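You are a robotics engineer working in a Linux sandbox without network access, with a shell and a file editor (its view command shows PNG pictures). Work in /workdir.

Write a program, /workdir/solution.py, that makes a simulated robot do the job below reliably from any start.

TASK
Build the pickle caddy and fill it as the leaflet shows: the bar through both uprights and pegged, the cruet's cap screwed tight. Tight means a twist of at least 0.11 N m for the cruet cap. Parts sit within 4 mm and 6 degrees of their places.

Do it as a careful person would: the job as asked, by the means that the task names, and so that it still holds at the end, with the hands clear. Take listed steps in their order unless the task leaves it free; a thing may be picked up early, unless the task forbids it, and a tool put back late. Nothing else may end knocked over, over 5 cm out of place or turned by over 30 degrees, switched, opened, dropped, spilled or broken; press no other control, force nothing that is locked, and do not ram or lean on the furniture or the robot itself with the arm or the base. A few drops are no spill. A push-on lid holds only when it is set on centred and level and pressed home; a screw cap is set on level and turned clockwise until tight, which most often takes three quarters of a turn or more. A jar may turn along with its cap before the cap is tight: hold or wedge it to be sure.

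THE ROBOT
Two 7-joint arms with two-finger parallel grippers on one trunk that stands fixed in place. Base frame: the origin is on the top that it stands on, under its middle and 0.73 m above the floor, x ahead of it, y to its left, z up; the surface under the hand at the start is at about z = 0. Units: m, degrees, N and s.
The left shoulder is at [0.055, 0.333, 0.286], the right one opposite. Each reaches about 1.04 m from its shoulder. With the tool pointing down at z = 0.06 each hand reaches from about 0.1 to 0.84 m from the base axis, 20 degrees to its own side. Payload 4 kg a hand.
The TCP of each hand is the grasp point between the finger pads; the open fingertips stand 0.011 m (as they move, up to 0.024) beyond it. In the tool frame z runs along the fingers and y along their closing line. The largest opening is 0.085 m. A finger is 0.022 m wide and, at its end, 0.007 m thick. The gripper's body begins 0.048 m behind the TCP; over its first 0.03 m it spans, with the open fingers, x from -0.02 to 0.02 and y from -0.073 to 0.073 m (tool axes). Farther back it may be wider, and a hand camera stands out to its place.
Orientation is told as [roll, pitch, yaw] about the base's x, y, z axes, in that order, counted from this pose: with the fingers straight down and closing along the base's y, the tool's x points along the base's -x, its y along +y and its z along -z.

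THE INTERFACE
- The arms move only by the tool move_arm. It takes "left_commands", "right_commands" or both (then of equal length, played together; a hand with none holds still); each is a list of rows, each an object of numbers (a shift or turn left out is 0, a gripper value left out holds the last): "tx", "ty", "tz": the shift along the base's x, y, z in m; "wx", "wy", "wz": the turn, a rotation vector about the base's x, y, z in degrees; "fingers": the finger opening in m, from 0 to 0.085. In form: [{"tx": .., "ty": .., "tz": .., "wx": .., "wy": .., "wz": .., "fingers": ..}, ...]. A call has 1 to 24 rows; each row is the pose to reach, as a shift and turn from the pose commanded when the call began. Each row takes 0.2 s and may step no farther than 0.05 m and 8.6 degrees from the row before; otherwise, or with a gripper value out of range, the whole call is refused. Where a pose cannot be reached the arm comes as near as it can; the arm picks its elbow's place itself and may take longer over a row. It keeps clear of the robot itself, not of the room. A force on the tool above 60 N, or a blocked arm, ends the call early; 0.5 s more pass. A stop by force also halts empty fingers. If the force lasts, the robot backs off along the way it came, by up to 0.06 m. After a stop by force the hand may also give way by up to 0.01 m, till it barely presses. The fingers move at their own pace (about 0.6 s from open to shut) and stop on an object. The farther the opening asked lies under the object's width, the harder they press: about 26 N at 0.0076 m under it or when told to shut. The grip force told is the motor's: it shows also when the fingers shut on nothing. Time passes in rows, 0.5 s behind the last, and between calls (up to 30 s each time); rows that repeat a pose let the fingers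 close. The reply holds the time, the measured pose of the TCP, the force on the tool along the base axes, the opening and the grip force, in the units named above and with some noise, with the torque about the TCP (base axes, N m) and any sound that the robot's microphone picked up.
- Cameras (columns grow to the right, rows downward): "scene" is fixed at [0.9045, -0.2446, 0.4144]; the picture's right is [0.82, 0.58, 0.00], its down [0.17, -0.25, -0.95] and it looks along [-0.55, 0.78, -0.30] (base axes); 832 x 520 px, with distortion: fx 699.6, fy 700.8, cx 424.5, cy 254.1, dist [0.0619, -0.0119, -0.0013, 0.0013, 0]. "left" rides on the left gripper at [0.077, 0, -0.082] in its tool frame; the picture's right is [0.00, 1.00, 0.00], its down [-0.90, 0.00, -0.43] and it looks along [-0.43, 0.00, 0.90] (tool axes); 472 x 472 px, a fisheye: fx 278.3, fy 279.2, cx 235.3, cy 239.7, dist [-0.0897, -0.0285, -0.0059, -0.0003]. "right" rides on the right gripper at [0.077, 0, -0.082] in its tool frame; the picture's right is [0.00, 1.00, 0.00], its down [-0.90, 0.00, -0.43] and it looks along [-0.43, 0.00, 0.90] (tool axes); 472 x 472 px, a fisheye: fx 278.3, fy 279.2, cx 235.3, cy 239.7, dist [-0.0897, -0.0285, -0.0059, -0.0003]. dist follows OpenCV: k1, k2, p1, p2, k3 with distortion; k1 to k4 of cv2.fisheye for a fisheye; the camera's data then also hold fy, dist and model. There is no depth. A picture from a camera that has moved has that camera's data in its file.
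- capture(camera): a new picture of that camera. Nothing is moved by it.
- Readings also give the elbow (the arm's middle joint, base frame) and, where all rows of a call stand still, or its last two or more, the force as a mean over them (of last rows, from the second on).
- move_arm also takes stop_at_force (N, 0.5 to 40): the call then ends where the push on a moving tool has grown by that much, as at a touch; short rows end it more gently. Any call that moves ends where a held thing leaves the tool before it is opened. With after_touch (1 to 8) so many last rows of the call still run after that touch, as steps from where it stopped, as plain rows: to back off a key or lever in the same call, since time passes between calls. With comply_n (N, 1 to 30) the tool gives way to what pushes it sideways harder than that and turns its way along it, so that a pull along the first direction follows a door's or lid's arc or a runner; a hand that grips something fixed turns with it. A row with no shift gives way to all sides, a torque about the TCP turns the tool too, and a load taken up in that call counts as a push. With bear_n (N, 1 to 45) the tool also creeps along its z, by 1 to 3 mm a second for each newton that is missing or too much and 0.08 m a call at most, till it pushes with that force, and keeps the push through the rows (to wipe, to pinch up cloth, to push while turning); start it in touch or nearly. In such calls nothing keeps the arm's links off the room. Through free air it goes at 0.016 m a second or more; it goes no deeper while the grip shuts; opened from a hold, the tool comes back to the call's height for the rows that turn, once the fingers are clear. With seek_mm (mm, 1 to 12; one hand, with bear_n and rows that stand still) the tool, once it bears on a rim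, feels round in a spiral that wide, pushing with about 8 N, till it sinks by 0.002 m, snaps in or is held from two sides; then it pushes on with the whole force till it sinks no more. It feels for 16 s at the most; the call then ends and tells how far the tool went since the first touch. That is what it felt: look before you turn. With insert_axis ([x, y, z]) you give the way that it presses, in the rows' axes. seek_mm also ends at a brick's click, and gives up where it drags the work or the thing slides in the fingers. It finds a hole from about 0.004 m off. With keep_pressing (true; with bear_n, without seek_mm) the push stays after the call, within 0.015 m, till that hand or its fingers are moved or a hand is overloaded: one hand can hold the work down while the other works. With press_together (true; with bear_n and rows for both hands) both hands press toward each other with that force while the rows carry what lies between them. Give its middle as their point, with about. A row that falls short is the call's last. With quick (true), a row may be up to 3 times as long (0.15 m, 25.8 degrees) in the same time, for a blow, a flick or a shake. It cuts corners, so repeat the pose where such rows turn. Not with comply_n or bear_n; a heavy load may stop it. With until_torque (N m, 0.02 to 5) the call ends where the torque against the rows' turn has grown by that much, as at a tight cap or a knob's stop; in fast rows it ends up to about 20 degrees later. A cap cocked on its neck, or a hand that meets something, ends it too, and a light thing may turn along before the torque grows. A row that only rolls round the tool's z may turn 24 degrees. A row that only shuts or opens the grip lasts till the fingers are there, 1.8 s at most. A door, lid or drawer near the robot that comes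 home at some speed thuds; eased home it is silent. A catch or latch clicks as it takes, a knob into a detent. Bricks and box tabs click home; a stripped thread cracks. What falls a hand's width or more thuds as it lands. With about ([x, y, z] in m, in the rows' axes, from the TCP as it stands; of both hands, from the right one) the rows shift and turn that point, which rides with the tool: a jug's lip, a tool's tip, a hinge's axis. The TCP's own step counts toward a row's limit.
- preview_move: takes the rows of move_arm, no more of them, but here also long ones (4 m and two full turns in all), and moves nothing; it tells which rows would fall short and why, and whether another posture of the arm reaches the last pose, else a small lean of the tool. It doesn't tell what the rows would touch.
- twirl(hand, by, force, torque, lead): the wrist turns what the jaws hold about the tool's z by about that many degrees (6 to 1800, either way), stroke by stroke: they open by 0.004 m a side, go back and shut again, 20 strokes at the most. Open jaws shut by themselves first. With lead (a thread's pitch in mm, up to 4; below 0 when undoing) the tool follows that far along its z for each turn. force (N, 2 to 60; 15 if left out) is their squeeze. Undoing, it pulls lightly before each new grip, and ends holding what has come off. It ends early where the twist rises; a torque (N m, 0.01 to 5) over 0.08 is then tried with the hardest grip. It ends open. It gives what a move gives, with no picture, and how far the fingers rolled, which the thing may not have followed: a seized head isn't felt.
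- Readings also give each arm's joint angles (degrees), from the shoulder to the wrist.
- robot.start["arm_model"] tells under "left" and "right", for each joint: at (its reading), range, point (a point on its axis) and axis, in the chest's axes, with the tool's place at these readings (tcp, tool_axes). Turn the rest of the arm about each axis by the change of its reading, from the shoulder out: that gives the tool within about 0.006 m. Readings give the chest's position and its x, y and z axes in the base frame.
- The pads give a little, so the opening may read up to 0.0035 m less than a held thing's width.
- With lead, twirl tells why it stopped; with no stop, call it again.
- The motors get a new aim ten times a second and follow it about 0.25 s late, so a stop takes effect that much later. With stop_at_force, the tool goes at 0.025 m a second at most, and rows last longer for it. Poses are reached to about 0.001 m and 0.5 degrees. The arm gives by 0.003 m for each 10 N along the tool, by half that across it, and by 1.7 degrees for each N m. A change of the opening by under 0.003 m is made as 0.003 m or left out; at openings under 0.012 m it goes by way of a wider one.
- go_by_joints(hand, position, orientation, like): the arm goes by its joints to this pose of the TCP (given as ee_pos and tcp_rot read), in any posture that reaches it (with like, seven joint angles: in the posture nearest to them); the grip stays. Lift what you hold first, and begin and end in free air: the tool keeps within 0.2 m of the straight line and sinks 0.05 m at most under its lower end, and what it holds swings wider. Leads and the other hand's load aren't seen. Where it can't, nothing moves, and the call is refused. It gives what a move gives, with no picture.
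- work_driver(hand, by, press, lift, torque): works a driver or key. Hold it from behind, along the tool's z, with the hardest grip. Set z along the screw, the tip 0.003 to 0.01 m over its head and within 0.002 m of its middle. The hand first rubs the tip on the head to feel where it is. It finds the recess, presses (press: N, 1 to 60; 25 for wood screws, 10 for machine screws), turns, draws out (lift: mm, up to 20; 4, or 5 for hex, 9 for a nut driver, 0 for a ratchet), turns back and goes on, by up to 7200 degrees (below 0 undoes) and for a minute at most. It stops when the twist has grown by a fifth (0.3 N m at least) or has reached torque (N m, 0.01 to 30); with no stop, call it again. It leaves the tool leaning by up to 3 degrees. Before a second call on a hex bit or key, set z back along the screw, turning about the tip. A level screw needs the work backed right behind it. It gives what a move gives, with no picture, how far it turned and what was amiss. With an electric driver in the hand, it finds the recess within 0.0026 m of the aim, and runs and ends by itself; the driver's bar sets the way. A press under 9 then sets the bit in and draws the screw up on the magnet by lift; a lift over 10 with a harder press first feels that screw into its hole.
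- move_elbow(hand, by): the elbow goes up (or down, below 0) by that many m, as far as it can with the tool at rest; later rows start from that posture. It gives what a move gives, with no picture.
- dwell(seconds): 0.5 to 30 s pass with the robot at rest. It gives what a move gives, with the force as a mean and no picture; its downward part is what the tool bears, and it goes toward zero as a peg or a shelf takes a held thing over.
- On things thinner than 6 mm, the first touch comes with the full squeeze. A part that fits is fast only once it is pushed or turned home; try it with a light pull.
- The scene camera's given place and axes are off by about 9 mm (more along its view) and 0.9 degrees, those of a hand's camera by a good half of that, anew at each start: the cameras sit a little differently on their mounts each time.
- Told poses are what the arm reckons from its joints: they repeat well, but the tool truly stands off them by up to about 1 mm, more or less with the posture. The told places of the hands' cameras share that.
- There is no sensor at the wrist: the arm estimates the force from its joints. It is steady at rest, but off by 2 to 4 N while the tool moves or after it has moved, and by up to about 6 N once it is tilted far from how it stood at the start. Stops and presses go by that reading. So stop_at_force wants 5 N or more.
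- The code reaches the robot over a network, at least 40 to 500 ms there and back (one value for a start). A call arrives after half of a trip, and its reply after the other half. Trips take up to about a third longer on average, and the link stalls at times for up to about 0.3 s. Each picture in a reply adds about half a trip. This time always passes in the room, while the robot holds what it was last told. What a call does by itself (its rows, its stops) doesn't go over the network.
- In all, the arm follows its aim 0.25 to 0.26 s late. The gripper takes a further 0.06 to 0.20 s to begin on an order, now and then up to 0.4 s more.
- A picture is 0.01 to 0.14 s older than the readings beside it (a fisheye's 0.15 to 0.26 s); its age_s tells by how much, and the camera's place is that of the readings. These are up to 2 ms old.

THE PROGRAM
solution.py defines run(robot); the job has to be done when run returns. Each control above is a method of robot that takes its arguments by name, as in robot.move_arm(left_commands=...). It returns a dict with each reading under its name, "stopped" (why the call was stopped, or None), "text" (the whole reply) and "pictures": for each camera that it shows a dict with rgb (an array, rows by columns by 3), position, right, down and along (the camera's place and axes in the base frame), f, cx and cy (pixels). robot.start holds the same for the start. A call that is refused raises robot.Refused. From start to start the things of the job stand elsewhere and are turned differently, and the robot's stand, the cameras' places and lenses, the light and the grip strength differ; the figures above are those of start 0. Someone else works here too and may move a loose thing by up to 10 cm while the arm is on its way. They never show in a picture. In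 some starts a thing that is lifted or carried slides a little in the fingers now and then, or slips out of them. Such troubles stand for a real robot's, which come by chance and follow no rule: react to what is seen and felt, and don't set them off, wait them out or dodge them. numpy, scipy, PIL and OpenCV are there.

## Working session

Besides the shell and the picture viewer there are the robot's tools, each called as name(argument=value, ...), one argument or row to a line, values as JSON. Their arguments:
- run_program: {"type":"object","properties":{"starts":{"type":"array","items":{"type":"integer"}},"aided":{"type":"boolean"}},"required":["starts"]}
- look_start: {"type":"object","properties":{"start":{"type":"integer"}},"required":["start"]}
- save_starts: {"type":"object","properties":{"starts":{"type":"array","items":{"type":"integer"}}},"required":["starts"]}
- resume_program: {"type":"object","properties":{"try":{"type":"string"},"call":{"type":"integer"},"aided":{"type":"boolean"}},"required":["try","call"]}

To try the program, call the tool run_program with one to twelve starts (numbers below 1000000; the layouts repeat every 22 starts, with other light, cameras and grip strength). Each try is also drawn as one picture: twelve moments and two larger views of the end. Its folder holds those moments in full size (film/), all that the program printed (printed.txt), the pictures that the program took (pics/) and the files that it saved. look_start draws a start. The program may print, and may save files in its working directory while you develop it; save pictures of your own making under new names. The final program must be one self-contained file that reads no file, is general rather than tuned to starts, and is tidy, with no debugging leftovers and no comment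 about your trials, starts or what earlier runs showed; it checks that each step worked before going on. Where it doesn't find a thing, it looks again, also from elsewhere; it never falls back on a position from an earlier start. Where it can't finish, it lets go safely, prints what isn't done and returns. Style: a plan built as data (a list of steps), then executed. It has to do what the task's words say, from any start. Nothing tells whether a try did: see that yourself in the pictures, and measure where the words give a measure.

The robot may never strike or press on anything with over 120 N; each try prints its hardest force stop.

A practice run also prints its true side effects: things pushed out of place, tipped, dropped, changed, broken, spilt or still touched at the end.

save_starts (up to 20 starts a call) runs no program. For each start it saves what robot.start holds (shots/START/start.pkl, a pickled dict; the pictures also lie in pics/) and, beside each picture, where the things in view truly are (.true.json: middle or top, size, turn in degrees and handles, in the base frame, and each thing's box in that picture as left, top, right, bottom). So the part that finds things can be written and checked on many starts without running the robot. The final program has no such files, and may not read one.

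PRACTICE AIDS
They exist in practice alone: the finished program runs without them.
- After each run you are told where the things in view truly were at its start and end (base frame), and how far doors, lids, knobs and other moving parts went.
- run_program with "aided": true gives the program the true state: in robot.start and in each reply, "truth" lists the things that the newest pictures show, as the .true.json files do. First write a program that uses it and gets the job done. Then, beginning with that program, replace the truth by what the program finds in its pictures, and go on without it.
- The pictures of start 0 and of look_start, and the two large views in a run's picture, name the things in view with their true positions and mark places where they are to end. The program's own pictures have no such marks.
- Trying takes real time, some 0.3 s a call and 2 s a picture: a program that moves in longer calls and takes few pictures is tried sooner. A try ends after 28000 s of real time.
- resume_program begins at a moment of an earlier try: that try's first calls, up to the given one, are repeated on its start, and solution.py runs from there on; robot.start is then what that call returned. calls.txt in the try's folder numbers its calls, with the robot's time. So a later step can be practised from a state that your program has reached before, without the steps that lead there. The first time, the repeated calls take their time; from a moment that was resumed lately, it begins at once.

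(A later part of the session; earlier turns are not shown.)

```bash
cd /workdir && awk '/==== STEP upright 2/,0' runs/026_start15/log.txt | cut -c1-260 | head -150
```

```text
==== STEP upright 2 call 60 t132
FIND_STRAYS set()
  #61 move 10  t136 (441.6 850.4 225.7) (-0.2 -0.1 -69.8) F(-0.8 0.2 1.0) T(0.01 -0.23 0.11) op65.2 (-46 53 25 40 -20 90 -48) 
  #62 dwel 0 second=0.5 t138 (441.4 850.0 225.5) (-0.2 0.0 -69.8) F(-0.7 0.6 0.8) T(-0.05 -0.18 0.16) op65.2 (-46 53 25 41 -20 90 -48) 
  #63 capt
  #64 move 14  t142 (441.1 849.5 224.4) (-0.1 -0.1 -170.0) F(0.9 -0.4 0.4) T(0.16 0.05 0.03) op65.2 (-52 52 7 41 -5 88 46) 
  #65 dwel 0 second=0.5 t144 (441.1 849.5 224.4) (-0.1 -0.1 -169.9) F(0.9 -0.4 0.4) T(0.16 0.05 0.03) op65.2 (-52 52 7 41 -5 88 46) 
  #66 capt
LOCATE 0.86 upright 2 (439.6 850.8 84.8) T0.1 err(-0.4 0.8 -0.2) trueT0 yawerr-0.1 sc(86 88) cpu0
TAKE upright 2 cost0.1 grip[0, 0, 125] tilt0 roll-37>-40
  #67 move 11  t148 (439.4 850.8 186.8) (0.2 0.2 -90.3) F(0.2 -1.1 1.2) T(0.21 -0.10 0.12) op74.0 (-46 53 21 47 -17 82 -28) 
  #68 dwel 0 second=0.5 t149 (439.3 850.8 186.7) (0.2 0.2 -90.4) F(0.2 -1.1 1.0) T(0.21 -0.10 0.13) op74.0 (-46 53 21 47 -17 82 -28) 
  #69 capt
  #70 move 1  t151 (440.0 850.3 176.7) (0.2 0.2 -89.9) F(0.1 0.3 2.0) T(-0.12 -0.03 0.19) op74.0 (-46 53 21 48 -17 81 -28) 
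  #71 move 9 stop_a=8 t153 (439.4 850.6 135.9) (-0.1 -0.3 -90.4) F(0.9 1.2 0.5) T(-0.25 0.10 0.17) op74.0 (-46 55 21 52 -17 76 -27) 
  #72 move 1  t155 (438.8 851.4 137.3) (-0.4 0.0 -90.3) F(0.2 0.5 2.4) T(-0.21 -0.02 0.10) op56.0 (-46 55 21 51 -17 76 -27) 
TAKE upright 2 (439.4 850.8 84.9) T0.1 err(-0.6 0.8 -0.1) trueT0 yawerr-0.2 sc(90 87) cpu0
  #73 move 4  t156 (439.0 851.0 161.3) (-0.4 0.0 -90.3) F(0.2 1.0 2.5) T(-0.21 0.02 0.04) op56.0 (-46 54 21 49 -17 79 -27) 
  #74 move 6  t159 (389.3 738.8 167.6) (-0.1 -0.3 -90.0) F(1.0 0.9 0.1) T(-0.18 0.05 0.32) op56.4 (-39 37 22 82 -14 64 -27) 
  #75 dwel 0 second=0.5 t160 (389.6 739.1 168.0) (-0.1 -0.2 -90.0) F(0.9 0.9 0.0) T(-0.19 0.05 0.33) op56.4 (-38 37 22 82 -14 64 -27) 
  #76 capt
SEE_BASE base (389.8 651.5 24.0) T0.0 err(-0.2 0.5 0.0) trueT0 yawerr0.2 sc(37 30 30 29 27 28) cpu3
SEE_LOAD False slide35.0 upright 2 (390.5 738.3 80.6) T0.2 err(-1.5 -16.7 -13.4) trueT16 yawerr1.1 inhand(-0.4 1.4 160.4)(-0.1 -0.3 -57.3) sc(7 27 9 33 6 30) cpu2
!!!! TROUBLE the upright 2 hangs askew in the fingers
RECOVER 
  #77 move 8  t168 (389.2 739.6 228.6) (-0.1 -0.2 -90.0) F(-0.8 0.4 -1.1) T(-0.04 -0.27 0.03) op56.4 (-38 34 23 76 -13 73 -28) 
  #78 move 6  t170 (439.5 851.6 197.6) (-0.2 -0.1 -90.0) F(1.7 1.2 1.6) T(-0.18 0.15 0.12) op56.4 (-47 53 22 45 -17 85 -28) 
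  #79 dwel 0 second=0.5 t172 (439.4 851.5 197.2) (-0.2 -0.1 -90.0) F(1.7 1.2 1.3) T(-0.17 0.15 0.11) op56.4 (-47 53 22 45 -17 85 -28) 
  #80 capt
SEE_LOAD False slide35.0 upright 2 (440.2 850.8 109.8) T0.1 err(-1.8 -17.2 -13.2) trueT16 yawerr1.1 inhand(-0.4 1.5 160.4)(-0.1 -0.3 -57.3) sc(7 27 6 34 6 31) cpu1
  #81 move 1  t175 (438.9 850.5 192.7) (-0.6 0.2 -90.5) F(0.3 0.0 1.6) T(0.06 -0.03 -0.03) op56.4 (-46 53 22 46 -16 84 -28) 
  #82 move 24 stop_a=7 t180 (439.4 851.2 156.9) (-0.7 0.3 -90.4) F(0.5 0.6 1.4) T(-0.12 0.12 0.04) op56.4 (-46 54 21 50 -17 79 -28) ["stopped in row 23 (left hand): the force on the tool changed by as much as was asked; the commanded pose now lies on the row's
  #83 move 1  t182 (439.1 852.1 156.5) (-0.3 0.0 -90.4) F(1.3 0.3 2.1) T(-0.07 0.14 0.01) op65.2 (-46 54 21 50 -17 79 -27) 
  #84 move 4  t183 (439.3 851.8 207.1) (-0.3 0.1 -90.4) F(1.0 0.6 0.9) T(-0.09 0.05 0.01) op65.2 (-47 53 21 43 -17 86 -28) 
FIND_STRAYS set()
  #85 move 1  t185 (439.3 851.4 208.8) (-0.3 0.0 -89.9) F(-0.3 1.1 0.6) T(-0.28 -0.08 0.12) op65.2 (-47 53 21 43 -17 87 -29) 
  #86 dwel 0 second=0.5 t186 (439.4 851.4 208.8) (-0.3 0.0 -89.9) F(-0.3 1.1 0.5) T(-0.28 -0.08 0.12) op65.2 (-47 53 21 43 -17 87 -29) 
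  #87 capt
  #88 move 14  t190 (439.5 850.8 209.8) (0.1 0.1 170.0) F(1.4 0.5 -0.1) T(-0.11 0.14 0.06) op65.2 (-53 52 2 43 -2 85 65) 
  #89 dwel 0 second=0.5 t192 (439.4 850.8 209.7) (0.1 0.1 170.2) F(1.4 0.5 -0.1) T(-0.11 0.14 0.06) op65.2 (-53 52 2 43 -2 85 65) 
  #90 capt
LOCATE 0.45 upright 2 (438.4 816.9 40.8) T90.1 err(-0.6 -1.1 4.8) trueT86 yawerr-75.9 sc(13 33 38 39 45 13) cpu1
  #91 move 3  t195 (437.8 816.7 181.0) (0.0 0.2 170.2) F(0.0 2.4 -0.1) T(-0.33 -0.05 0.20) op65.2 (-52 48 2 57 -2 76 63) 
  #92 dwel 0 second=0.5 t197 (437.7 816.8 180.6) (0.1 0.1 170.2) F(0.1 2.5 -0.2) T(-0.34 -0.04 0.20) op65.2 (-52 48 2 57 -2 76 63) 
  #93 capt
  #94 move 14  t201 (438.9 817.1 180.8) (0.3 -0.1 -90.5) F(0.3 1.5 1.0) T(-0.19 -0.21 0.18) op65.2 (-42 49 23 57 -18 77 -27) 
  #95 dwel 0 second=0.5 t203 (438.7 817.2 180.7) (0.3 -0.1 -90.4) F(0.2 1.6 1.1) T(-0.19 -0.21 0.23) op65.2 (-42 49 23 57 -18 77 -27) 
  #96 capt
LOCATE 0.75 upright 2 (438.0 818.9 35.1) T85.6 err(-1.0 0.9 -0.9) trueT86 yawerr-49.7 sc(33 27 33 39 75) cpu1
TAKE upright 2 cost20.5 grip[0, 0, 85] tilt41 roll-51>127
  #97 move 6  t207 (438.5 759.1 92.4) (-5.6 40.3 -97.3) F(2.9 -2.0 2.1) T(-0.01 0.33 0.26) op74.4 (2 53 53 108 -19 12 -38) 
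  #98 dwel 0 second=0.5 t209 (438.6 759.2 91.9) (-5.9 40.3 -97.4) F(3.4 -1.7 2.1) T(-0.03 0.34 0.31) op74.4 (2 53 53 108 -19 12 -38) 
  #99 capt
  #100 move 1  t211 (438.6 766.0 83.0) (-5.9 40.2 -97.4) F(2.5 -1.4 5.6) T(-0.43 0.19 0.18) op74.4 (1 54 52 107 -20 11 -38) 
  #101 move 8 stop_a=8 t213 (436.9 793.3 53.3) (-5.2 40.5 -97.3) F(1.8 -1.4 3.6) T(-0.29 0.12 0.25) op74.4 (-5 57 47 105 -20 7 -37) 
  #102 move 1  t215 (437.1 792.5 53.9) (-5.1 40.5 -97.2) F(1.4 -0.9 3.4) T(-0.37 0.09 0.18) op56.4 (-5 57 47 105 -20 7 -37) 
TAKE upright 2 (438.0 819.0 35.1) T85.4 err(-1.0 1.0 -0.9) trueT86 yawerr-45.8 sc(80 77) cpu0
  #103 move 4  t216 (437.1 791.8 77.7) (-5.1 40.5 -97.2) F(1.3 -0.9 2.3) T(-0.27 0.15 0.10) op56.4 (-4 54 49 105 -19 9 -36) 
  #104 move 24  t223 (359.0 713.4 166.8) (-0.8 -25.1 130.9) F(1.7 -0.7 1.8) T(-0.07 0.05 0.21) op56.0 (-37 32 -0 95 30 57 68) 
  #105 move 11  t226 (438.4 834.7 137.3) (0.1 -44.9 89.5) F(1.6 -0.9 3.7) T(-0.43 0.21 0.22) op56.0 (-30 41 12 100 73 28 64) 
  #106 dwel 0 second=0.5 t228 (438.5 834.4 137.1) (0.1 -44.9 89.6) F(0.8 -0.2 4.0) T(-0.54 0.12 0.09) op56.0 (-30 41 12 100 73 28 64) 
  #107 capt
SEE_LOAD True slide0.0 upright 2 (438.2 851.9 109.2) T0.1 err(-0.8 -0.1 0.2) trueT3 yawerr-1.6 inhand(58.7 0.3 84.0)(-40.4 0.1 -40.7) sc(50 36 35 31 28 27) cpu1
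  #108 move 1  t230 (439.7 833.9 132.3) (-0.1 -44.9 90.2) F(1.4 -1.1 3.4) T(-0.31 0.19 0.17) op56.0 (-29 42 12 100 73 28 63) 
  #109 move 11 stop_a=7 t232 (440.0 833.2 128.9) (-0.1 -45.2 90.3) F(2.9 -1.3 2.8) T(-0.10 0.19 0.25) op56.0 (-28 43 13 100 74 28 61) ["stopped in row 6 (left hand): the force on the tool changed by as much as was asked; the commanded pose now lies on the row'
  #110 move 1  t233 (438.9 834.2 137.2) (0.1 -44.1 89.6) F(2.9 -0.4 1.8) T(-0.15 0.24 0.25) op56.0 (-30 41 11 100 71 28 66) 
  #111 dwel 0 second=0.5 t235 (439.0 834.1 136.9) (0.2 -44.2 89.5) F(3.0 -0.5 1.7) T(-0.13 0.25 0.25) op56.0 (-30 41 11 100 71 28 66) 
  #112 capt
SEE_LOAD True slide-0.0 upright 2 (438.6 850.9 108.8) T0.6 err(-0.4 -0.1 -0.2) trueT2 yawerr-1.6 inhand(59.0 0.3 83.6)(-40.4 0.1 -40.7) sc(50 39 38 34 31 30) cpu1
  #113 move 1  t237 (440.4 833.8 132.4) (0.3 -44.9 89.9) F(2.1 0.2 3.9) T(-0.51 0.25 0.25) op56.0 (-29 42 12 100 72 28 63) 
  #114 move 11 stop_a=7 t239 (440.0 833.9 129.1) (0.2 -45.0 90.0) F(2.5 -1.0 5.9) T(-0.32 0.24 0.26) op56.0 (-29 43 12 100 73 28 62) ["stopped in row 5 (left hand): the force on the tool changed by as much as was asked; the commanded pose now lies on the row's
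  #115 move 1  t240 (439.9 833.9 136.8) (0.1 -44.9 90.1) F(1.5 -0.2 1.7) T(-0.23 0.25 0.10) op56.0 (-29 42 12 100 72 29 64) 
  #116 dwel 0 second=0.5 t241 (439.8 833.8 136.7) (0.2 -45.0 90.0) F(1.6 -0.2 1.6) T(-0.22 0.25 0.10) op56.0 (-29 42 12 100 72 29 64) 
  #117 capt
SEE_LOAD True slide-0.0 upright 2 (439.4 851.2 108.8) T0.2 err(-0.6 -0.8 -0.2) trueT3 yawerr-1.1 inhand(58.9 0.2 83.8)(-40.4 0.1 -40.7) sc(61) cpu0
  #118 move 1  t243 (439.1 832.2 131.6) (0.1 -44.4 90.1) F(0.7 -1.9 2.9) T(-0.07 -0.05 0.07) op56.0 (-30 42 12 100 72 28 64) 
  #119 move 11 stop_a=7 t245 (439.5 832.3 128.9) (-0.1 -44.6 90.5) F(0.8 -1.7 5.6) T(-0.31 0.20 0.09) op56.0 (-29 42 12 100 72 28 63) ["stopped in row 5 (left hand): the force on the tool changed by as much as was asked; the commanded pose now lies on the row'
  #120 move 1  t246 (440.0 831.5 136.1) (0.0 -44.6 89.9) F(1.7 -2.2 4.0) T(-0.20 0.21 0.13) op56.0 (-29 41 12 100 72 28 64) 
  #121 dwel 0 second=0.5 t248 (440.0 831.6 136.3) (-0.1 -44.6 90.0) F(1.8 -2.2 3.9) T(-0.20 0.21 0.13) op56.0 (-29 41 12 100 72 28 64) 
  #122 capt
SEE_LOAD True slide-0.0 upright 2 (439.2 848.8 108.3) T0.3 err(-0.8 -0.2 0.3) trueT3 yawerr-1.3 inhand(58.8 0.7 83.8)(-40.4 0.1 -40.7) sc(47 42 36 32 29 28) cpu1
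  #123 move 1  t250 (440.6 835.3 132.8) (0.5 -44.9 89.6) F(1.9 -1.0 4.3) T(-0.40 0.19 0.19) op56.0 (-29 42 12 100 72 28 64) 
  #124 move 11 stop_a=7 t252 (439.6 835.2 129.1) (0.4 -44.9 89.7) F(1.3 -1.2 5.0) T(-0.46 0.04 0.06) op56.0 (-29 43 12 100 73 28 63) ["stopped in row 6 (left hand): the force on the tool changed by as much as was asked; the commanded pose now lies on the row's
  #125 move 1  t253 (439.8 835.1 136.5) (-0.1 -44.9 90.3) F(2.9 -0.2 3.3) T(-0.52 0.25 0.28) op56.0 (-29 42 12 100 72 28 64) 
  #126 dwel 0 second=0.5 t255 (440.0 834.9 136.9) (-0.2 -44.9 90.3) F(2.3 0.1 3.7) T(-0.62 0.10 0.21) op56.0 (-29 42 12 100 72 28 64) 
  #127 capt
SEE_LOAD True slide-0.0 upright 2 (439.5 851.8 109.0) T0.3 err(-0.5 -1.2 -0.0) trueT3 yawerr-1.1 inhand(59.2 0.4 83.5)(-40.4 0.1 -40.7) sc(60) cpu0
  #128 move 1  t256 (439.2 834.5 132.0) (0.3 -44.6 90.0) F(1.6 -2.1 1.2) T(0.03 0.14 0.10) op56.0 (-30 42 12 100 72 28 64) 
  #129 move 11 stop_a=7 t258 (438.4 834.8 129.1) (0.3 -44.6 90.1) F(1.1 -1.8 5.5) T(-0.30 0.06 0.24) op56.0 (-29 42 12 100 72 28 63) ["stopped in row 4 (left hand): the force on the tool changed by as much as was asked; the commanded pose now lies on the row's
  #130 move 1  t259 (439.3 833.3 137.2) (0.0 -44.9 89.9) F(0.1 -2.4 3.8) T(-0.24 -0.06 -0.13) op56.0 (-29 42 12 100 72 28 64) 
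  #131 dwel 0 second=0.5 t261 (438.8 833.8 136.9) (0.0 -44.9 90.0) F(0.6 -1.9 2.8) T(-0.15 0.03 0.03) op56.0 (-29 42 12 100 72 28 64) 
  #132 capt
SEE_LOAD True slide-0.0 upright 2 (438.4 851.3 109.0) T0.1 err(-0.6 0.3 -0.0) trueT3 yawerr-1.3 inhand(58.7 0.3 83.9)(-40.4 0.1 -40.7) sc(65) cpu0
  #133 move 1  t262 (441.4 833.2 132.3) (0.0 -44.9 90.0) F(1.4 -1.5 2.6) T(-0.20 0.06 0.26) op56.0 (-29 42 12 100 72 28 63) 
  #134 move 11 stop_a=7 t264 (441.1 833.6 129.0) (0.0 -44.8 90.0) F(1.4 -0.7 5.7) T(-0.52 0.04 0.29) op56.0 (-29 43 13 100 73 28 62) ["stopped in row 5 (left hand): the force on the tool changed by as much as was asked; the commanded pose now lies on the row's
  #135 move 1  t265 (441.6 833.1 136.0) (0.0 -44.8 90.0) F(3.0 -0.4 2.4) T(-0.27 0.26 0.39) op56.0 (-29 42 12 100 72 28 64) 
  #136 dwel 0 second=0.5 t267 (441.6 833.0 136.2) (0.0 -44.9 90.0) F(3.0 -0.4 2.4) T(-0.27 0.26 0.39) op56.0 (-29 42 12 100 72 28 64) 
  #137 capt
SEE_LOAD True slide-0.0 upright 2 (440.9 850.1 108.3) T0.1 err(-1.1 -0.9 0.3) trueT2 yawerr-1.3 inhand(59.0 0.6 83.6)(-40.4 0.1 -40.7) sc(62) cpu0
  #138 move 1  t268 (440.0 830.5 132.0) (0.4 -44.4 90.2) F(2.0 0.1 2.8) T(-0.34 0.17 0.36) op56.0 (-29 42 12 100 71 29 64) 
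  #139 move 11 stop_a=7 t272 (439.5 830.7 113.0) (0.2 -45.3 89.7) F(1.2 -1.7 6.0) T(-0.44 0.11 0.25) op56.0 (-27 44 15 102 77 26 57) 
INSERT height 0.2 sc(32 29 28 60 65 62) cpu3
  #140 move 1  t273 (439.5 830.7 113.0) (0.2 -45.3 89.8) F(1.8 -0.7 3.4) T(-0.38 0.08 0.25) op56.0 (-27 44 15 101 76 26 57) 
  #141 move 1  t274 (439.5 830.7 113.0) (0.2 -45.3 89.8) F(1.9 -0.6 3.1) T(-0.38 0.09 0.26) op64.8 (-27 44 15 101 76 26 57) 
  #142 move 4  t276 (440.1 794.5 148.2) (0.1 -45.3 89.8) F(2.7 -0.2 1.5) T(-0.19 0.26 0.18) op64.8 (-24 38 13 105 72 30 60) 
  #143 move 11  t279 (437.8 849.0 225.4) (0.2 0.2 149.9) F(0.5 -0.4 1.7) T(0.03 -0.18 0.14) op64.8 (-58 52 -10 41 8 88 81) 
  #144 dwel 0 second=0.5 t281 (437.8 848.8 225.5) (0.2 0.1 149.9) F(0.7 -0.2 1.4) T(-0.01 -0.15 0.14) op64.8 (-58 52 -10 41 8 88 81) 
  #145 capt
  #146 move 14  t285 (439.6 848.7 225.0) (-0.2 0.1 -109.8) F(0.0 0.8 0.6) T(-0.08 -0.22 0.16) op64.8 (-51 51 8 41 -6 88 -14) 
  #147 dwel 0 second=0.5 t287 (439.6 848.7 224.9) (-0.2 0.1 -109.9) F(0.1 0.8 0.6) T(-0.08 -0.20 0.15) op64.8 (-51 51 8 41 -6 88 -13) 
  #148 capt
LOCATE 0.51 upright 2 (439.4 847.4 85.0) T1.6 err(-0.6 4.4 0.0) trueT6 yawerr0.1 sc(51 52 37 11) cpu1
TAKE upright 2 cost0.1 grip[0, 0, 125] tilt2 roll-38>-40
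  #149 move 4  t290 (439.5 843.6 185.9) (-0.3 1.6 -89.9) F(1.3 1.0 2.1) T(-0.13 -0.01 0.13) op74.0 (-48 50 13 51 -9 78 -32) 
  #150 dwel 0 second=0.5 t291 (439.6 844.0 187.0) (-0.3 1.6 -90.0) F(1.1 0.8 2.3) T(-0.09 -0.07 0.14) op74.0 (-48 50 13 51 -9 79 -32) 
  #151 capt
  #152 move 1  t293 (440.2 845.2 176.6) (-0.3 1.6 -90.0) F(1.6 1.5 1.8) T(-0.18 0.16 0.14) op74.0 (-48 51 13 51 -9 77 -32) 
  #153 move 8 stop_a=8 t296 (439.5 845.4 136.3) (0.1 1.5 -89.7) F(0.7 -0.9 -1.1) T(0.15 -0.07 0.08) op74.0 (-48 53 12 56 -10 71 -32) 
  #154 move 1  t298 (439.3 845.5 137.0) (0.1 1.6 -89.7) F(0.8 -0.8 -1.0) T(0.15 -0.09 0.08) op56.0 (-48 52 12 56 -10 71 -32) 
TAKE upright 2 (439.5 847.4 85.1) T1.7 err(-0.5 4.4 0.1) trueT6 yawerr0.1 sc(36 45) cpu0
  #155 move 4  t299 (439.5 845.3 161.0) (0.1 1.6 -89.7) F(0.1 0.7 0.5) T(-0.07 -0.06 0.05) op56.0 (-48 51 13 54 -9 75 -32) 
  #156 move 6  t302 (389.4 739.0 168.9) (-0.2 0.2 -89.5) F(0.3 0.2 1.2) T(-0.01 -0.05 0.16) op56.0 (-44 36 13 82 -8 62 -33) 
  #157 dwel 0 second=0.5 t303 (389.6 739.2 169.2) (-0.1 0.2 -89.5) F(0.3 0.2 1.2) T(-0.02 -0.05 0.15) op56.0 (-44 36 13 82 -8 62 -33) 
  #158 capt
SEE_BASE base (389.8 651.6 24.0) T0.0 err(-0.2 0.6 0.0) trueT0 yawerr0.3 sc(85) cpu0
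SEE_LOAD True slide-0.0 upright 2 (388.8 740.0 117.3) T0.5 err(-1.2 5.0 0.3) trueT5 yawerr0.3 inhand(0.7 -1.1 124.9)(-0.1 0.3 -57.3) sc(40 34 31 29 26 28) cpu0
  #159 move 1  t305 (389.9 739.5 163.1) (0.3 -0.1 -89.5) F(2.0 1.3 0.5) T(-0.15 0.22 0.19) op56.0 (-44 36 13 83 -9 62 -32) 
  #160 move 12 stop_a=7 t307 (389.9 739.5 160.6) (0.2 -0.1 -89.5) F(0.6 0.0 0.4) T(-0.05 0.00 0.12) op56.0 (-44 37 13 83 -9 61 -32) ["stopped in row 6 (left hand): the force on the tool changed by as much as was asked; the commanded pose now lies on the row's 
  #161 move 1  t308 (389.2 738.6 168.7) (0.2 0.0 -89.5) F(0.8 0.1 -0.5) T(0.06 -0.01 -0.01) op56.0 (-44 36 13 83 -9 62 -32) 
  #162 dwel 0 second=0.5 t309 (389.2 738.7 168.4) (0.2 -0.1 -89.5) F(0.7 0.0 -0.6) T(0.06 -0.01 0.00) op56.0 (-44 36 13 83 -9 62 -32) 
  #163 capt
SEE_BASE base (389.9 651.3 24.0) T0.0 err(-0.1 0.3 0.0) trueT0 yawerr0.3 sc(87) cpu0
SEE_LOAD True slide0.0 upright 2 (388.9 738.6 116.5) T0.1 err(-1.1 4.6 0.5) trueT5 yawerr0.3 inhand(0.1 -0.9 124.9)(-0.1 0.3 -57.3) sc(36 30 25 28 26 27) cpu0
  #164 move 1  t312 (389.9 739.7 163.7) (0.7 -0.3 -90.1) F(0.2 0.7 -0.9) T(0.03 -0.14 0.10) op56.0 (-44 36 12 83 -9 62 -31) 
  #165 move 12 stop_a=7 t314 (389.8 739.9 160.7) (0.7 -0.3 -89.5) F(0.7 1.3 1.5) T(-0.13 -0.11 0.11) op56.0 (-44 37 12 83 -9 61 -32) ["stopped in row 6 (left hand): the force on the tool changed by as much as was asked; the commanded pose now lies on the row's
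  #166 move 1  t315 (389.3 738.3 168.7) (0.0 0.2 -89.5) F(1.8 0.6 -0.4) T(-0.07 0.26 0.18) op56.0 (-44 36 13 83 -8 62 -32) 
  #167 dwel 0 second=0.5 t316 (389.4 738.6 168.8) (0.0 0.2 -89.5) F(1.8 0.6 -0.4) T(-0.08 0.25 0.18) op56.0 (-44 36 13 83 -8 62 -32) 
  #168 capt
SEE_BASE base (389.9 651.7 24.0) T0.0 err(-0.1 0.7 0.0) trueT0 yawerr0.3 sc(84) cpu0
SEE_LOAD True slide0.0 upright 2 (388.9 739.4 116.9) T0.4 err(-1.1 4.4 -0.1) trueT5 yawerr0.3 inhand(0.7 -0.8 124.9)(-0.1 0.3 -57.3) sc(37 34 29 28 25 28) cpu0
  #169 move 1  t318 (389.6 740.8 163.5) (0.4 -0.1 -89.5) F(1.4 -0.7 -1.9) T(0.11 0.10 0.28) op56.0 (-44 37 13 83 -9 62 -32) 
  #170 move 12 stop_a=7 t320 (389.7 741.4 161.0) (0.4 -0.1 -89.5) F(-0.1 -0.4 1.5) T(-0.05 -0.10 0.10) op56.0 (-44 37 13 83 -9 61 -32) ["stopped in row 5 (left hand): the force on the tool changed by as much as was asked; the commanded pose now lies on the row
  #171 move 1  t321 (390.0 740.5 168.3) (0.4 -0.1 -89.5) F(0.9 0.2 0.5) T(0.02 -0.03 0.00) op56.0 (-44 36 13 82 -9 62 -32) 
  #172 dwel 0 second=0.5 t322 (389.9 740.6 168.0) (0.4 -0.1 -89.5) F(0.9 0.1 0.5) T(0.03 -0.03 0.00) op56.0 (-44 36 13 82 -9 62 -32) 
  #173 capt
SEE_BASE base (389.9 651.6 24.0) T0.0 err(-0.1 0.6 0.0) trueT0 yawerr0.3 sc(88) cpu0
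SEE_LOAD True slide0.0 upright 2 (389.8 740.6 116.1) T0.1 err(-0.2 4.6 0.1) trueT5 yawerr0.3 inhand(0.2 -0.9 124.9)(-0.1 0.3 -57.3) sc(37 30 29 29 26 27) cpu0
  #174 move 1  t324 (390.2 737.7 164.4) (0.5 -0.1 -89.5) F(1.5 0.2 1.4) T(0.05 0.17 0.26) op56.0 (-44 36 13 83 -9 61 -32) 
  #175 move 12 stop_a=7 t327 (389.6 737.7 151.8) (0.1 -0.1 -89.5) F(3.5 0.5 1.6) T(-0.14 0.25 0.18) op56.0 (-44 37 13 84 -9 60 -32) ["stopped in row 10 (left hand): the force on the tool changed by as much as was asked; the commanded pose now lies on the row's
INSERT height 8.9 sc(37 30 29 29 26 27) cpu2
```

```bash
cd /workdir && awk '/==== STEP blue crock/,0' runs/026_start15/log.txt | grep -v "dwel\|capt" | sed -E 's/ \(-?[0-9]+( -?[0-9]+){6}\)//' | cut -c1-210 | head -60; echo ......; awk '/==== STEP upright 2/,/==== STEP white crock/' runs/026_start26/log.txt | grep -v "dwel\|capt" | sed -E 's/ \(-?[0-9]+( -?[0-9]+){6}\)//' | cut -c1-210 | head -70
```

```text
==== STEP blue crock call 208 t382
FIND_STRAYS set()
  #209 move 4  t385 (540.6 631.7 151.5) (0.1 0.0 -150.1) F(-0.6 1.2 0.0) T(-0.31 -0.22 0.13) op64.8 
  #212 move 6  t389 (552.7 597.7 146.4) (-15.5 -9.6 171.2) F(0.5 0.4 2.5) T(-0.08 -0.17 0.00) op64.8 
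LOCATE 0.58 blue crock (540.6 632.9 32.0) T17.6 err(-0.4 0.9 -1.0) trueT17 sc(21 18 21 24 21 15) cpu3
SET_RIGHT blue crock
TAKE blue crock cost0.2 grip[0, 0, 38] tilt18 roll-1>-8
  #215 move 6  t397 (562.7 632.9 99.5) (-8.6 -15.6 -150.7) F(-0.4 1.1 1.4) T(-0.11 -0.30 0.20) op74.0 
  #218 move 2  t401 (560.3 632.3 90.5) (-13.1 -13.5 -137.8) F(-0.1 1.9 1.6) T(-0.30 -0.27 0.38) op74.0 
  #219 move 8 stop_a=8 t403 (547.5 632.5 54.0) (-13.0 -13.5 -137.9) F(1.5 0.2 2.8) T(0.01 0.00 0.10) op74.0 
  #220 move 1  t405 (547.9 632.7 54.2) (-12.6 -13.3 -138.0) F(1.0 0.5 3.2) T(-0.06 -0.21 0.17) op55.2 
TAKE blue crock (540.7 632.7 32.6) T18.5 err(-0.3 0.7 -0.4) trueT17 sc(54 54) cpu0
  #221 move 4  t406 (547.5 632.4 78.2) (-12.6 -13.3 -138.0) F(-0.5 2.0 -2.0) T(-0.34 -0.35 0.10) op55.2 
  #222 move 9  t409 (352.6 370.7 84.6) (-0.1 -0.1 -165.1) F(1.6 -0.4 0.9) T(-0.04 0.05 0.16) op55.2 
SEE_LOAD True slide-0.0 blue crock (352.7 371.2 61.4) T0.5 err(-0.3 0.2 -0.6) trueT1 inhand(-0.1 -0.2 48.8)(0.2 0.2 -57.3) sc(66) cpu0
  #225 move 1  t412 (353.6 370.4 81.5) (0.3 0.1 -165.1) F(2.0 0.8 1.0) T(-0.01 0.24 0.26) op55.2 
  #226 move 14 stop_a=7 t416 (353.1 370.1 60.8) (-0.3 0.4 -165.1) F(0.6 1.6 -0.1) T(-0.14 0.11 0.06) op55.2 ["stopped in row 14 (left hand): the force on the tool changed by as much as was asked; the commanded 
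  #227 move 1  t417 (353.0 370.5 60.8) (0.0 0.7 -165.1) F(0.5 1.6 -0.1) T(-0.07 0.08 0.17) op65.6 
  #228 move 4  t419 (352.0 369.9 111.3) (0.0 0.8 -165.1) F(0.1 -0.4 0.2) T(0.09 -0.06 0.12) op65.6 
  #229 move 3  t421 (353.0 371.0 155.2) (0.0 -0.2 -170.0) F(-0.5 0.1 -0.3) T(-0.08 -0.16 0.00) op65.6 
  #232 move 6  t425 (339.2 403.7 149.2) (16.2 -8.4 -131.2) F(-0.5 0.6 0.3) T(-0.04 -0.24 0.03) op65.6 
LOCATE 0.68 blue crock (354.1 371.0 38.0) T0.0 err(0.1 1.0 -0.0) trueT0 sc(68 21 21 72) cpu1
TAKE blue crock cost1.3 grip[0, 0, 38] tilt0 roll-11>-46
  #235 move 5  t431 (355.1 370.8 109.7) (-0.2 0.1 -161.5) F(-0.8 1.9 1.9) T(-0.28 -0.14 0.05) op74.8 
  #238 move 1  t434 (353.0 370.9 99.9) (0.2 -0.2 -163.3) F(0.5 -0.4 1.0) T(0.15 -0.03 0.25) op74.8 
  #239 move 9 stop_a=8 t437 (353.9 371.4 59.8) (-0.1 0.1 -163.3) F(1.8 0.0 0.0) T(0.03 0.21 0.14) op74.8 
  #240 move 1  t438 (354.1 371.3 60.0) (0.0 0.2 -163.3) F(2.6 0.4 1.1) T(-0.06 0.25 0.15) op54.8 
TAKE blue crock (354.0 370.9 38.0) T0.0 err(-0.0 0.9 -0.0) trueT0 sc(68 72) cpu0
  #241 move 4  t440 (354.2 371.1 84.5) (0.0 0.2 -163.3) F(1.5 0.6 -1.4) T(-0.03 0.16 -0.06) op54.8 
  #242 move 20  t442 (416.2 488.3 188.4) (-0.1 0.3 -131.2) F(0.7 0.1 0.8) T(-0.02 0.01 0.03) op48.8 ['stopped in row 7 (left hand): the held thing left the tool; the commanded pose is now the measured one']
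!!!! TROUBLE the blue crock slipped out of the fingers
RECOVER 
  #243 move 2  t444 (416.5 488.6 218.4) (-0.1 0.4 -131.2) F(-0.3 0.1 0.7) T(-0.10 -0.08 0.01) op48.8 
FIND_STRAYS set()
  #244 move 3  t446 (415.7 487.6 283.9) (0.1 0.1 -130.2) F(-0.4 1.6 0.7) T(-0.25 -0.16 0.00) op48.8 
  #247 move 14  t452 (416.9 487.6 283.8) (-0.3 0.0 130.0) F(0.8 -0.4 2.1) T(0.12 0.11 0.22) op48.8 
LOCATE 0.42 blue crock (396.6 453.4 41.1) T90.3 err(3.6 -0.6 -5.9) trueT26 sc(25 19 21 36 20 42) cpu2
  #250 move 5  t458 (396.4 453.2 158.1) (0.3 -0.3 130.2) F(0.1 -0.4 0.7) T(0.08 0.05 0.14) op48.8 
  #253 move 14  t464 (396.1 453.3 158.4) (0.0 0.0 -130.2) F(1.0 -0.5 1.5) T(0.07 -0.08 0.08) op48.8 
LOCATE 0.16 blue crock (396.6 453.4 41.1) T90.3 err(3.6 -0.6 -5.9) trueT26 sc(23 19 23 19 12 18) cpu2
  #256 move 17  t473 (300.5 849.9 279.4) (-0.3 0.1 -10.0) F(-0.1 -0.5 1.0) T(0.12 -0.22 0.12) op85.2 
  #257 move 1  t474 (300.2 849.9 281.1) (0.3 -0.1 -9.6) F(1.6 0.0 0.2) T(0.01 0.10 0.07) op85.2 
  #260 move 7  t478 (329.4 620.0 279.6) (-0.1 0.0 -20.0) F(0.9 2.9 1.7) T(-0.36 0.15 0.17) op85.2 
  #263 move 11  t483 (329.6 400.1 280.2) (0.1 0.2 -90.3) F(0.3 0.7 0.1) T(-0.12 -0.08 0.03) op85.2 
  #266 move 5  t487 (340.5 219.3 279.7) (0.0 -0.1 -109.8) F(0.8 1.0 1.4) T(-0.19 0.06 0.20) op85.2 
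  #269 move 11  t492 (369.8 401.0 280.3) (0.1 0.2 -179.8) F(-0.6 1.1 3.2) T(-0.12 -0.37 0.05) op85.2 
  #272 move 8  t497 (359.7 640.2 280.0) (0.1 0.1 -179.7) F(-0.2 -1.5 0.4) T(0.39 -0.09 0.05) op85.2 
  #275 move 6  t501 (340.3 860.3 279.5) (0.1 -0.1 179.7) F(0.0 0.0 -0.2) T(0.02 -0.11 0.07) op85.2 
  #278 move 12  t507 (280.9 949.9 260.4) (-2.8 -14.5 100.2) F(1.1 -2.4 0.8) T(0.40 0.05 0.09) op85.2 
  #281 move 15  t514 (397.4 452.9 155.3) (-0.1 -0.3 130.1) F(0.4 1.9 2.2) T(-0.22 0.04 -0.03) op85.2 
  #284 move 14  t520 (397.3 453.2 154.5) (0.3 -0.1 -129.9) F(-0.8 2.1 0.5) T(-0.32 -0.15 0.14) op85.2 
LOCATE 0.28 blue crock (391.9 456.3 41.2) T94.5 err(-1.1 2.3 -5.8) trueT26 sc(24 28 19 19 24 22) cpu1
  #287 move 1  t524 (391.6 456.3 159.3) (-0.1 0.0 -130.1) F(2.6 0.2 0.3) T(-0.02 0.22 -0.02) op85.2 
  #290 move 14  t530 (392.4 457.0 159.1) (0.0 0.0 130.1) F(0.0 1.4 0.3) T(-0.23 -0.07 0.13) op85.2 
LOCATE 0.24 blue crock (397.0 454.9 43.2) T91.3 err(4.0 0.9 -3.8) trueT26 sc(14 16 24 19 16 18) cpu2
!!!! TROUBLE the blue crock is not to be seen
RECOVER 
  #293 move 2  t536 (392.0 456.5 189.9) (-0.1 0.0 130.2) F(-1.4 0.0 -0.8) T(-0.01 -0.29 -0.06) op85.2 
FIND_STRAYS {'blue crock'}
  #294 move 2  t537 (396.8 455.4 159.1) (0.2 -0.1 129.9) F(0.3 -0.2 3.1) T(-0.13 -0.11 0.09) op85.2 
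......
==== STEP upright 2 call 60 t118
FIND_STRAYS set()
  #61 move 5  t120 (440.4 449.8 225.3) (0.1 -0.4 -90.1) F(0.1 1.5 -0.8) T(-0.06 0.32 -0.07) op65.2 
  #64 move 14  t125 (440.5 449.5 224.5) (0.2 0.1 169.7) F(1.0 -0.2 -1.6) T(0.05 0.08 0.10) op65.2 
LOCATE 0.83 upright 2 (440.8 449.2 85.2) T0.1 err(0.8 -0.8 0.2) trueT0 yawerr-0.1 sc(83 83) cpu0
TAKE upright 2 cost0.3 grip[0, 0, 125] tilt0 roll-73>-58
  #67 move 14  t130 (439.9 450.0 186.7) (0.1 0.1 -89.9) F(-0.1 1.1 0.8) T(-0.13 0.01 0.19) op73.9 
  #70 move 1  t133 (441.5 449.3 177.3) (-0.4 -0.2 -90.1) F(1.2 -0.8 -0.4) T(0.11 0.14 0.07) op73.9 
  #71 move 9 stop_a=8 t135 (441.2 449.0 136.6) (0.0 0.1 -90.1) F(0.6 0.9 -0.4) T(-0.07 0.17 0.08) op73.9 
  #72 move 1  t137 (441.2 449.0 136.9) (0.0 0.1 -90.1) F(0.7 0.9 -0.4) T(-0.09 0.19 0.10) op56.0 
TAKE upright 2 (441.0 449.2 85.2) T0.1 err(1.0 -0.8 0.2) trueT0 yawerr-0.2 sc(89 85) cpu0
  #73 move 4  t138 (441.2 449.4 161.0) (0.0 0.1 -90.1) F(2.4 -1.6 -2.1) T(0.16 0.48 -0.12) op56.0 
  #74 move 17  t139 (445.8 463.1 296.4) (0.3 0.0 -89.6) F(0.8 1.3 0.0) T(-0.11 0.19 -0.08) op47.1 ['stopped in row 4 (left hand): the held thing left the tool; the commanded pose is now the measured one']
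!!!! TROUBLE the upright 2 slipped out of the fingers
RECOVER 
  #75 move 3  t141 (445.3 462.8 326.6) (0.2 0.0 -89.6) F(1.2 0.4 -1.7) T(0.02 0.31 0.04) op47.1 
FIND_STRAYS set()
  #76 move 2  t142 (446.2 464.0 384.6) (0.2 0.1 -89.8) F(0.2 -0.8 -1.2) T(0.33 0.13 0.07) op47.1 
  #79 move 14  t147 (445.5 463.3 383.9) (-0.1 0.0 169.9) F(-0.6 1.0 -1.1) T(-0.16 0.03 -0.03) op47.1 
LOCATE 0.81 upright 2 (417.4 362.8 16.9) T90.3 err(0.4 -0.2 -0.1) trueT90 yawerr-54.8 sc(19 53 81 53 81 27) cpu1
  #82 move 8  t152 (417.9 362.3 157.5) (-0.1 -0.3 149.8) F(2.6 0.7 0.4) T(-0.07 0.47 0.07) op47.1 
  #85 move 14  t157 (417.1 362.9 156.8) (0.1 -0.1 -109.8) F(0.6 -2.2 -1.9) T(0.33 0.14 -0.01) op47.1 
LOCATE 0.74 upright 2 (417.4 362.2 17.3) T90.3 err(0.4 -0.8 0.3) trueT90 yawerr-12.5 sc(74 46 74 46 74) cpu0
TAKE upright 2 cost25.5 grip[0, 0, 85] tilt45 roll69>-107
  #88 move 24  t165 (402.9 297.5 90.8) (0.9 -45.3 75.9) F(1.1 0.2 -3.4) T(0.15 0.09 0.18) op73.9 
  #89 move 3  t166 (402.0 297.8 70.1) (0.8 -45.4 75.9) F(0.6 0.5 -0.6) T(-0.30 0.04 0.05) op73.9 
  #92 move 1  t169 (403.2 306.0 63.4) (1.3 -44.9 76.1) F(2.2 1.1 -1.3) T(0.06 0.16 0.41) op73.9 
  #93 move 8 stop_a=8 t171 (410.6 333.5 35.8) (1.3 -45.0 75.6) F(0.3 -1.3 -1.1) T(0.12 0.07 0.09) op73.9 
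  #94 move 1  t173 (410.6 333.3 35.8) (0.8 -44.6 75.9) F(0.5 -0.9 -0.5) T(0.21 0.18 0.06) op56.0 
TAKE upright 2 (416.7 362.5 17.3) T89.9 err(-0.3 -0.5 0.3) trueT90 yawerr24.6 sc(91 72) cpu0
  #95 move 4  t174 (410.6 332.8 59.6) (1.2 -44.8 75.6) F(-0.4 -0.7 -1.1) T(0.15 -0.04 -0.07) op56.0 
  #96 move 24  t180 (514.2 314.8 173.4) (0.1 28.8 -124.8) F(2.3 -2.1 -1.6) T(0.25 0.36 0.26) op56.0 
  #97 move 11  t183 (439.9 431.8 139.0) (-0.1 45.2 -90.4) F(0.7 0.1 -2.7) T(0.13 0.14 0.20) op56.0 
SEE_LOAD True slide-2.0 upright 2 (442.4 452.4 109.7) T12.4 err(2.4 -1.6 0.7) trueT5 yawerr-0.4 inhand(-45.9 2.2 97.0)(31.0 -0.1 -48.2) sc(6 20 9 26 4 21) cpu1
  #100 move 2  t186 (439.6 435.1 136.5) (0.0 32.7 -89.9) F(1.6 0.3 0.0) T(-0.20 0.24 0.16) op56.0 
  #101 move 11 stop_a=7 t188 (439.8 435.4 135.5) (-0.1 32.9 -89.9) F(0.3 0.6 -0.4) T(0.00 0.11 0.06) op56.0 ["stopped in row 4 (left hand): the force on the tool changed by as much as was asked; the commanded p
  #102 move 1  t189 (437.9 434.4 142.0) (-0.5 32.6 -90.7) F(0.2 1.0 -0.6) T(-0.18 -0.02 -0.18) op56.0 
SEE_LOAD True slide13.3 upright 2 (437.9 448.3 97.2) T0.4 err(-0.1 -0.7 -9.8) trueT8 yawerr-0.6 inhand(-52.0 0.5 106.5)(31.0 -0.2 -48.2) sc(6 58 9 42 7 58) cpu2
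  #105 move 3  t193 (440.9 435.5 154.2) (0.0 32.7 -89.9) F(0.4 0.1 -3.6) T(0.19 0.14 0.10) op56.0 
SEE_LOAD True slide11.9 upright 2 (441.4 449.3 110.6) T0.3 err(0.4 -1.7 -8.4) trueT8 yawerr-0.1 inhand(-51.5 0.8 105.2)(31.2 -0.2 -48.1) sc(8 51 10 24 6 59) cpu1
  #108 move 1  t197 (440.2 435.3 147.2) (0.0 32.7 -89.9) F(0.2 -1.3 0.4) T(0.18 -0.03 0.06) op56.0 
  #109 move 11 stop_a=7 t199 (440.4 435.7 135.4) (-0.2 33.1 -90.0) F(2.1 0.9 -0.8) T(0.02 0.37 0.24) op56.0 ["stopped in row 10 (left hand): the force on the tool changed by as much as was asked; the commanded 
  #110 move 5 stop_a=7 t200 (440.4 435.8 135.4) (-0.2 33.1 -90.0) F(1.0 2.0 0.8) T(-0.12 0.20 0.08) op56.0 ["stopped in row 3 (left hand): the force on the tool changed by as much as was asked; the commanded po
  #111 move 2  t202 (440.4 434.8 152.4) (-0.2 33.1 -90.0) F(0.5 0.7 -3.0) T(0.11 0.18 0.04) op56.0 
SEE_LOAD False slide35.0 upright 2 (440.8 446.8 84.2) T12.2 err(0.8 -3.2 -33.8) trueT8 yawerr-0.2 inhand(-79.2 1.0 114.8)(40.7 -0.2 -40.3) sc(7 21 7 41 5 24) cpu2
!!!! TROUBLE the upright 2 hangs askew in the fingers
RECOVER 
  #114 move 8  t207 (440.5 434.8 212.7) (-0.2 33.1 -90.1) F(-0.4 0.4 -2.5) T(-0.02 0.06 -0.17) op56.0 
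  #115 move 24  t213 (322.0 267.2 125.7) (0.8 -31.5 108.1) F(1.9 -2.1 -0.8) T(0.24 0.22 0.00) op56.0 
  #116 move 7  t215 (402.0 299.6 67.7) (0.6 -44.8 76.3) F(0.7 -0.2 -2.1) T(0.20 0.12 0.15) op56.0 
SEE_LOAD True slide8.5 upright 2 (406.8 327.9 47.9) T84.3 err(-2.2 -2.1 2.9) trueT83 yawerr-4.6 inhand(-52.9 2.0 90.3)(36.5 -0.2 -44.2) sc(8 17 16 23 8 60) cpu1
  #119 move 4  t218 (412.1 332.9 54.7) (1.0 -50.4 75.5) F(0.3 -0.6 -2.8) T(0.13 -0.02 0.13) op56.0 
  #120 move 18 stop_a=7 t221 (410.7 331.6 40.8) (1.0 -50.5 75.6) F(0.4 -2.8 -1.0) T(0.24 0.21 0.41) op56.0 ["stopped in row 10 (left hand): the force on the tool changed by as much as was asked; the commanded p
  #121 move 1  t222 (411.7 332.9 40.6) (1.0 -50.5 75.6) F(1.2 -2.1 -1.5) T(0.28 0.18 0.31) op64.8 
  #122 move 4  t224 (402.6 294.3 72.0) (1.0 -50.5 75.6) F(0.2 -1.0 -0.6) T(0.00 0.23 -0.06) op64.8 
FIND_STRAYS set()
  #123 move 13  t227 (416.3 362.2 164.7) (-0.1 0.0 129.9) F(1.0 1.4 -1.1) T(-0.31 0.12 0.03) op64.8 
  #126 move 14  t232 (415.9 361.6 164.3) (0.0 0.0 -129.7) F(1.9 -1.2 -2.0) T(0.08 0.18 0.02) op64.8 
LOCATE 0.78 upright 2 (419.7 363.3 17.6) T90.1 err(0.7 -0.7 0.6) trueT90 yawerr11.9 sc(78 51 78 51 81) cpu1
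TAKE upright 2 cost25.0 grip[0, 0, 85] tilt45 roll70>-107
  #129 move 23  t241 (405.4 298.6 70.8) (2.3 -45.0 74.4) F(-0.5 0.4 0.5) T(-0.18 -0.05 0.10) op73.9 
  #132 move 1  t244 (405.8 306.8 62.6) (2.3 -45.0 74.5) F(0.4 -0.7 -1.7) T(0.18 -0.05 0.20) op73.9 
  #133 move 8 stop_a=8 t246 (413.0 334.1 36.3) (2.3 -45.0 74.5) F(0.9 0.1 -3.0) T(0.14 -0.05 0.25) op73.9 
  #134 move 1  t248 (413.0 333.9 36.5) (2.3 -44.9 74.5) F(1.5 0.3 0.2) T(0.03 0.06 0.28) op56.0 
TAKE upright 2 (419.2 363.4 17.1) T90.0 err(0.2 -0.6 0.1) trueT90 yawerr18.4 sc(91 77) cpu0
  #135 move 4  t249 (412.8 333.8 59.7) (2.1 -44.9 74.7) F(0.2 0.0 -2.0) T(-0.15 0.03 -0.10) op56.0 
  #136 move 24  t255 (517.3 282.3 160.2) (0.6 24.9 -133.2) F(1.0 -0.4 -1.1) T(-0.05 0.21 0.15) op56.0 
  #137 move 12  t258 (440.1 431.0 138.7) (-0.5 45.2 -90.5) F(2.2 -0.5 -1.4) T(0.11 0.25 0.22) op56.0 
SEE_LOAD True slide-0.0 upright 2 (439.6 450.3 109.0) T0.4 err(-0.4 -0.7 -0.0) trueT0 yawerr-2.0 inhand(-59.3 -0.7 86.6)(40.5 0.1 -40.5) sc(59 59 44 44 39 36) cpu1
  #140 move 1  t261 (441.1 429.1 134.4) (0.1 45.0 -90.3) F(1.2 -2.0 -1.2) T(0.16 0.27 0.25) op56.0 
```

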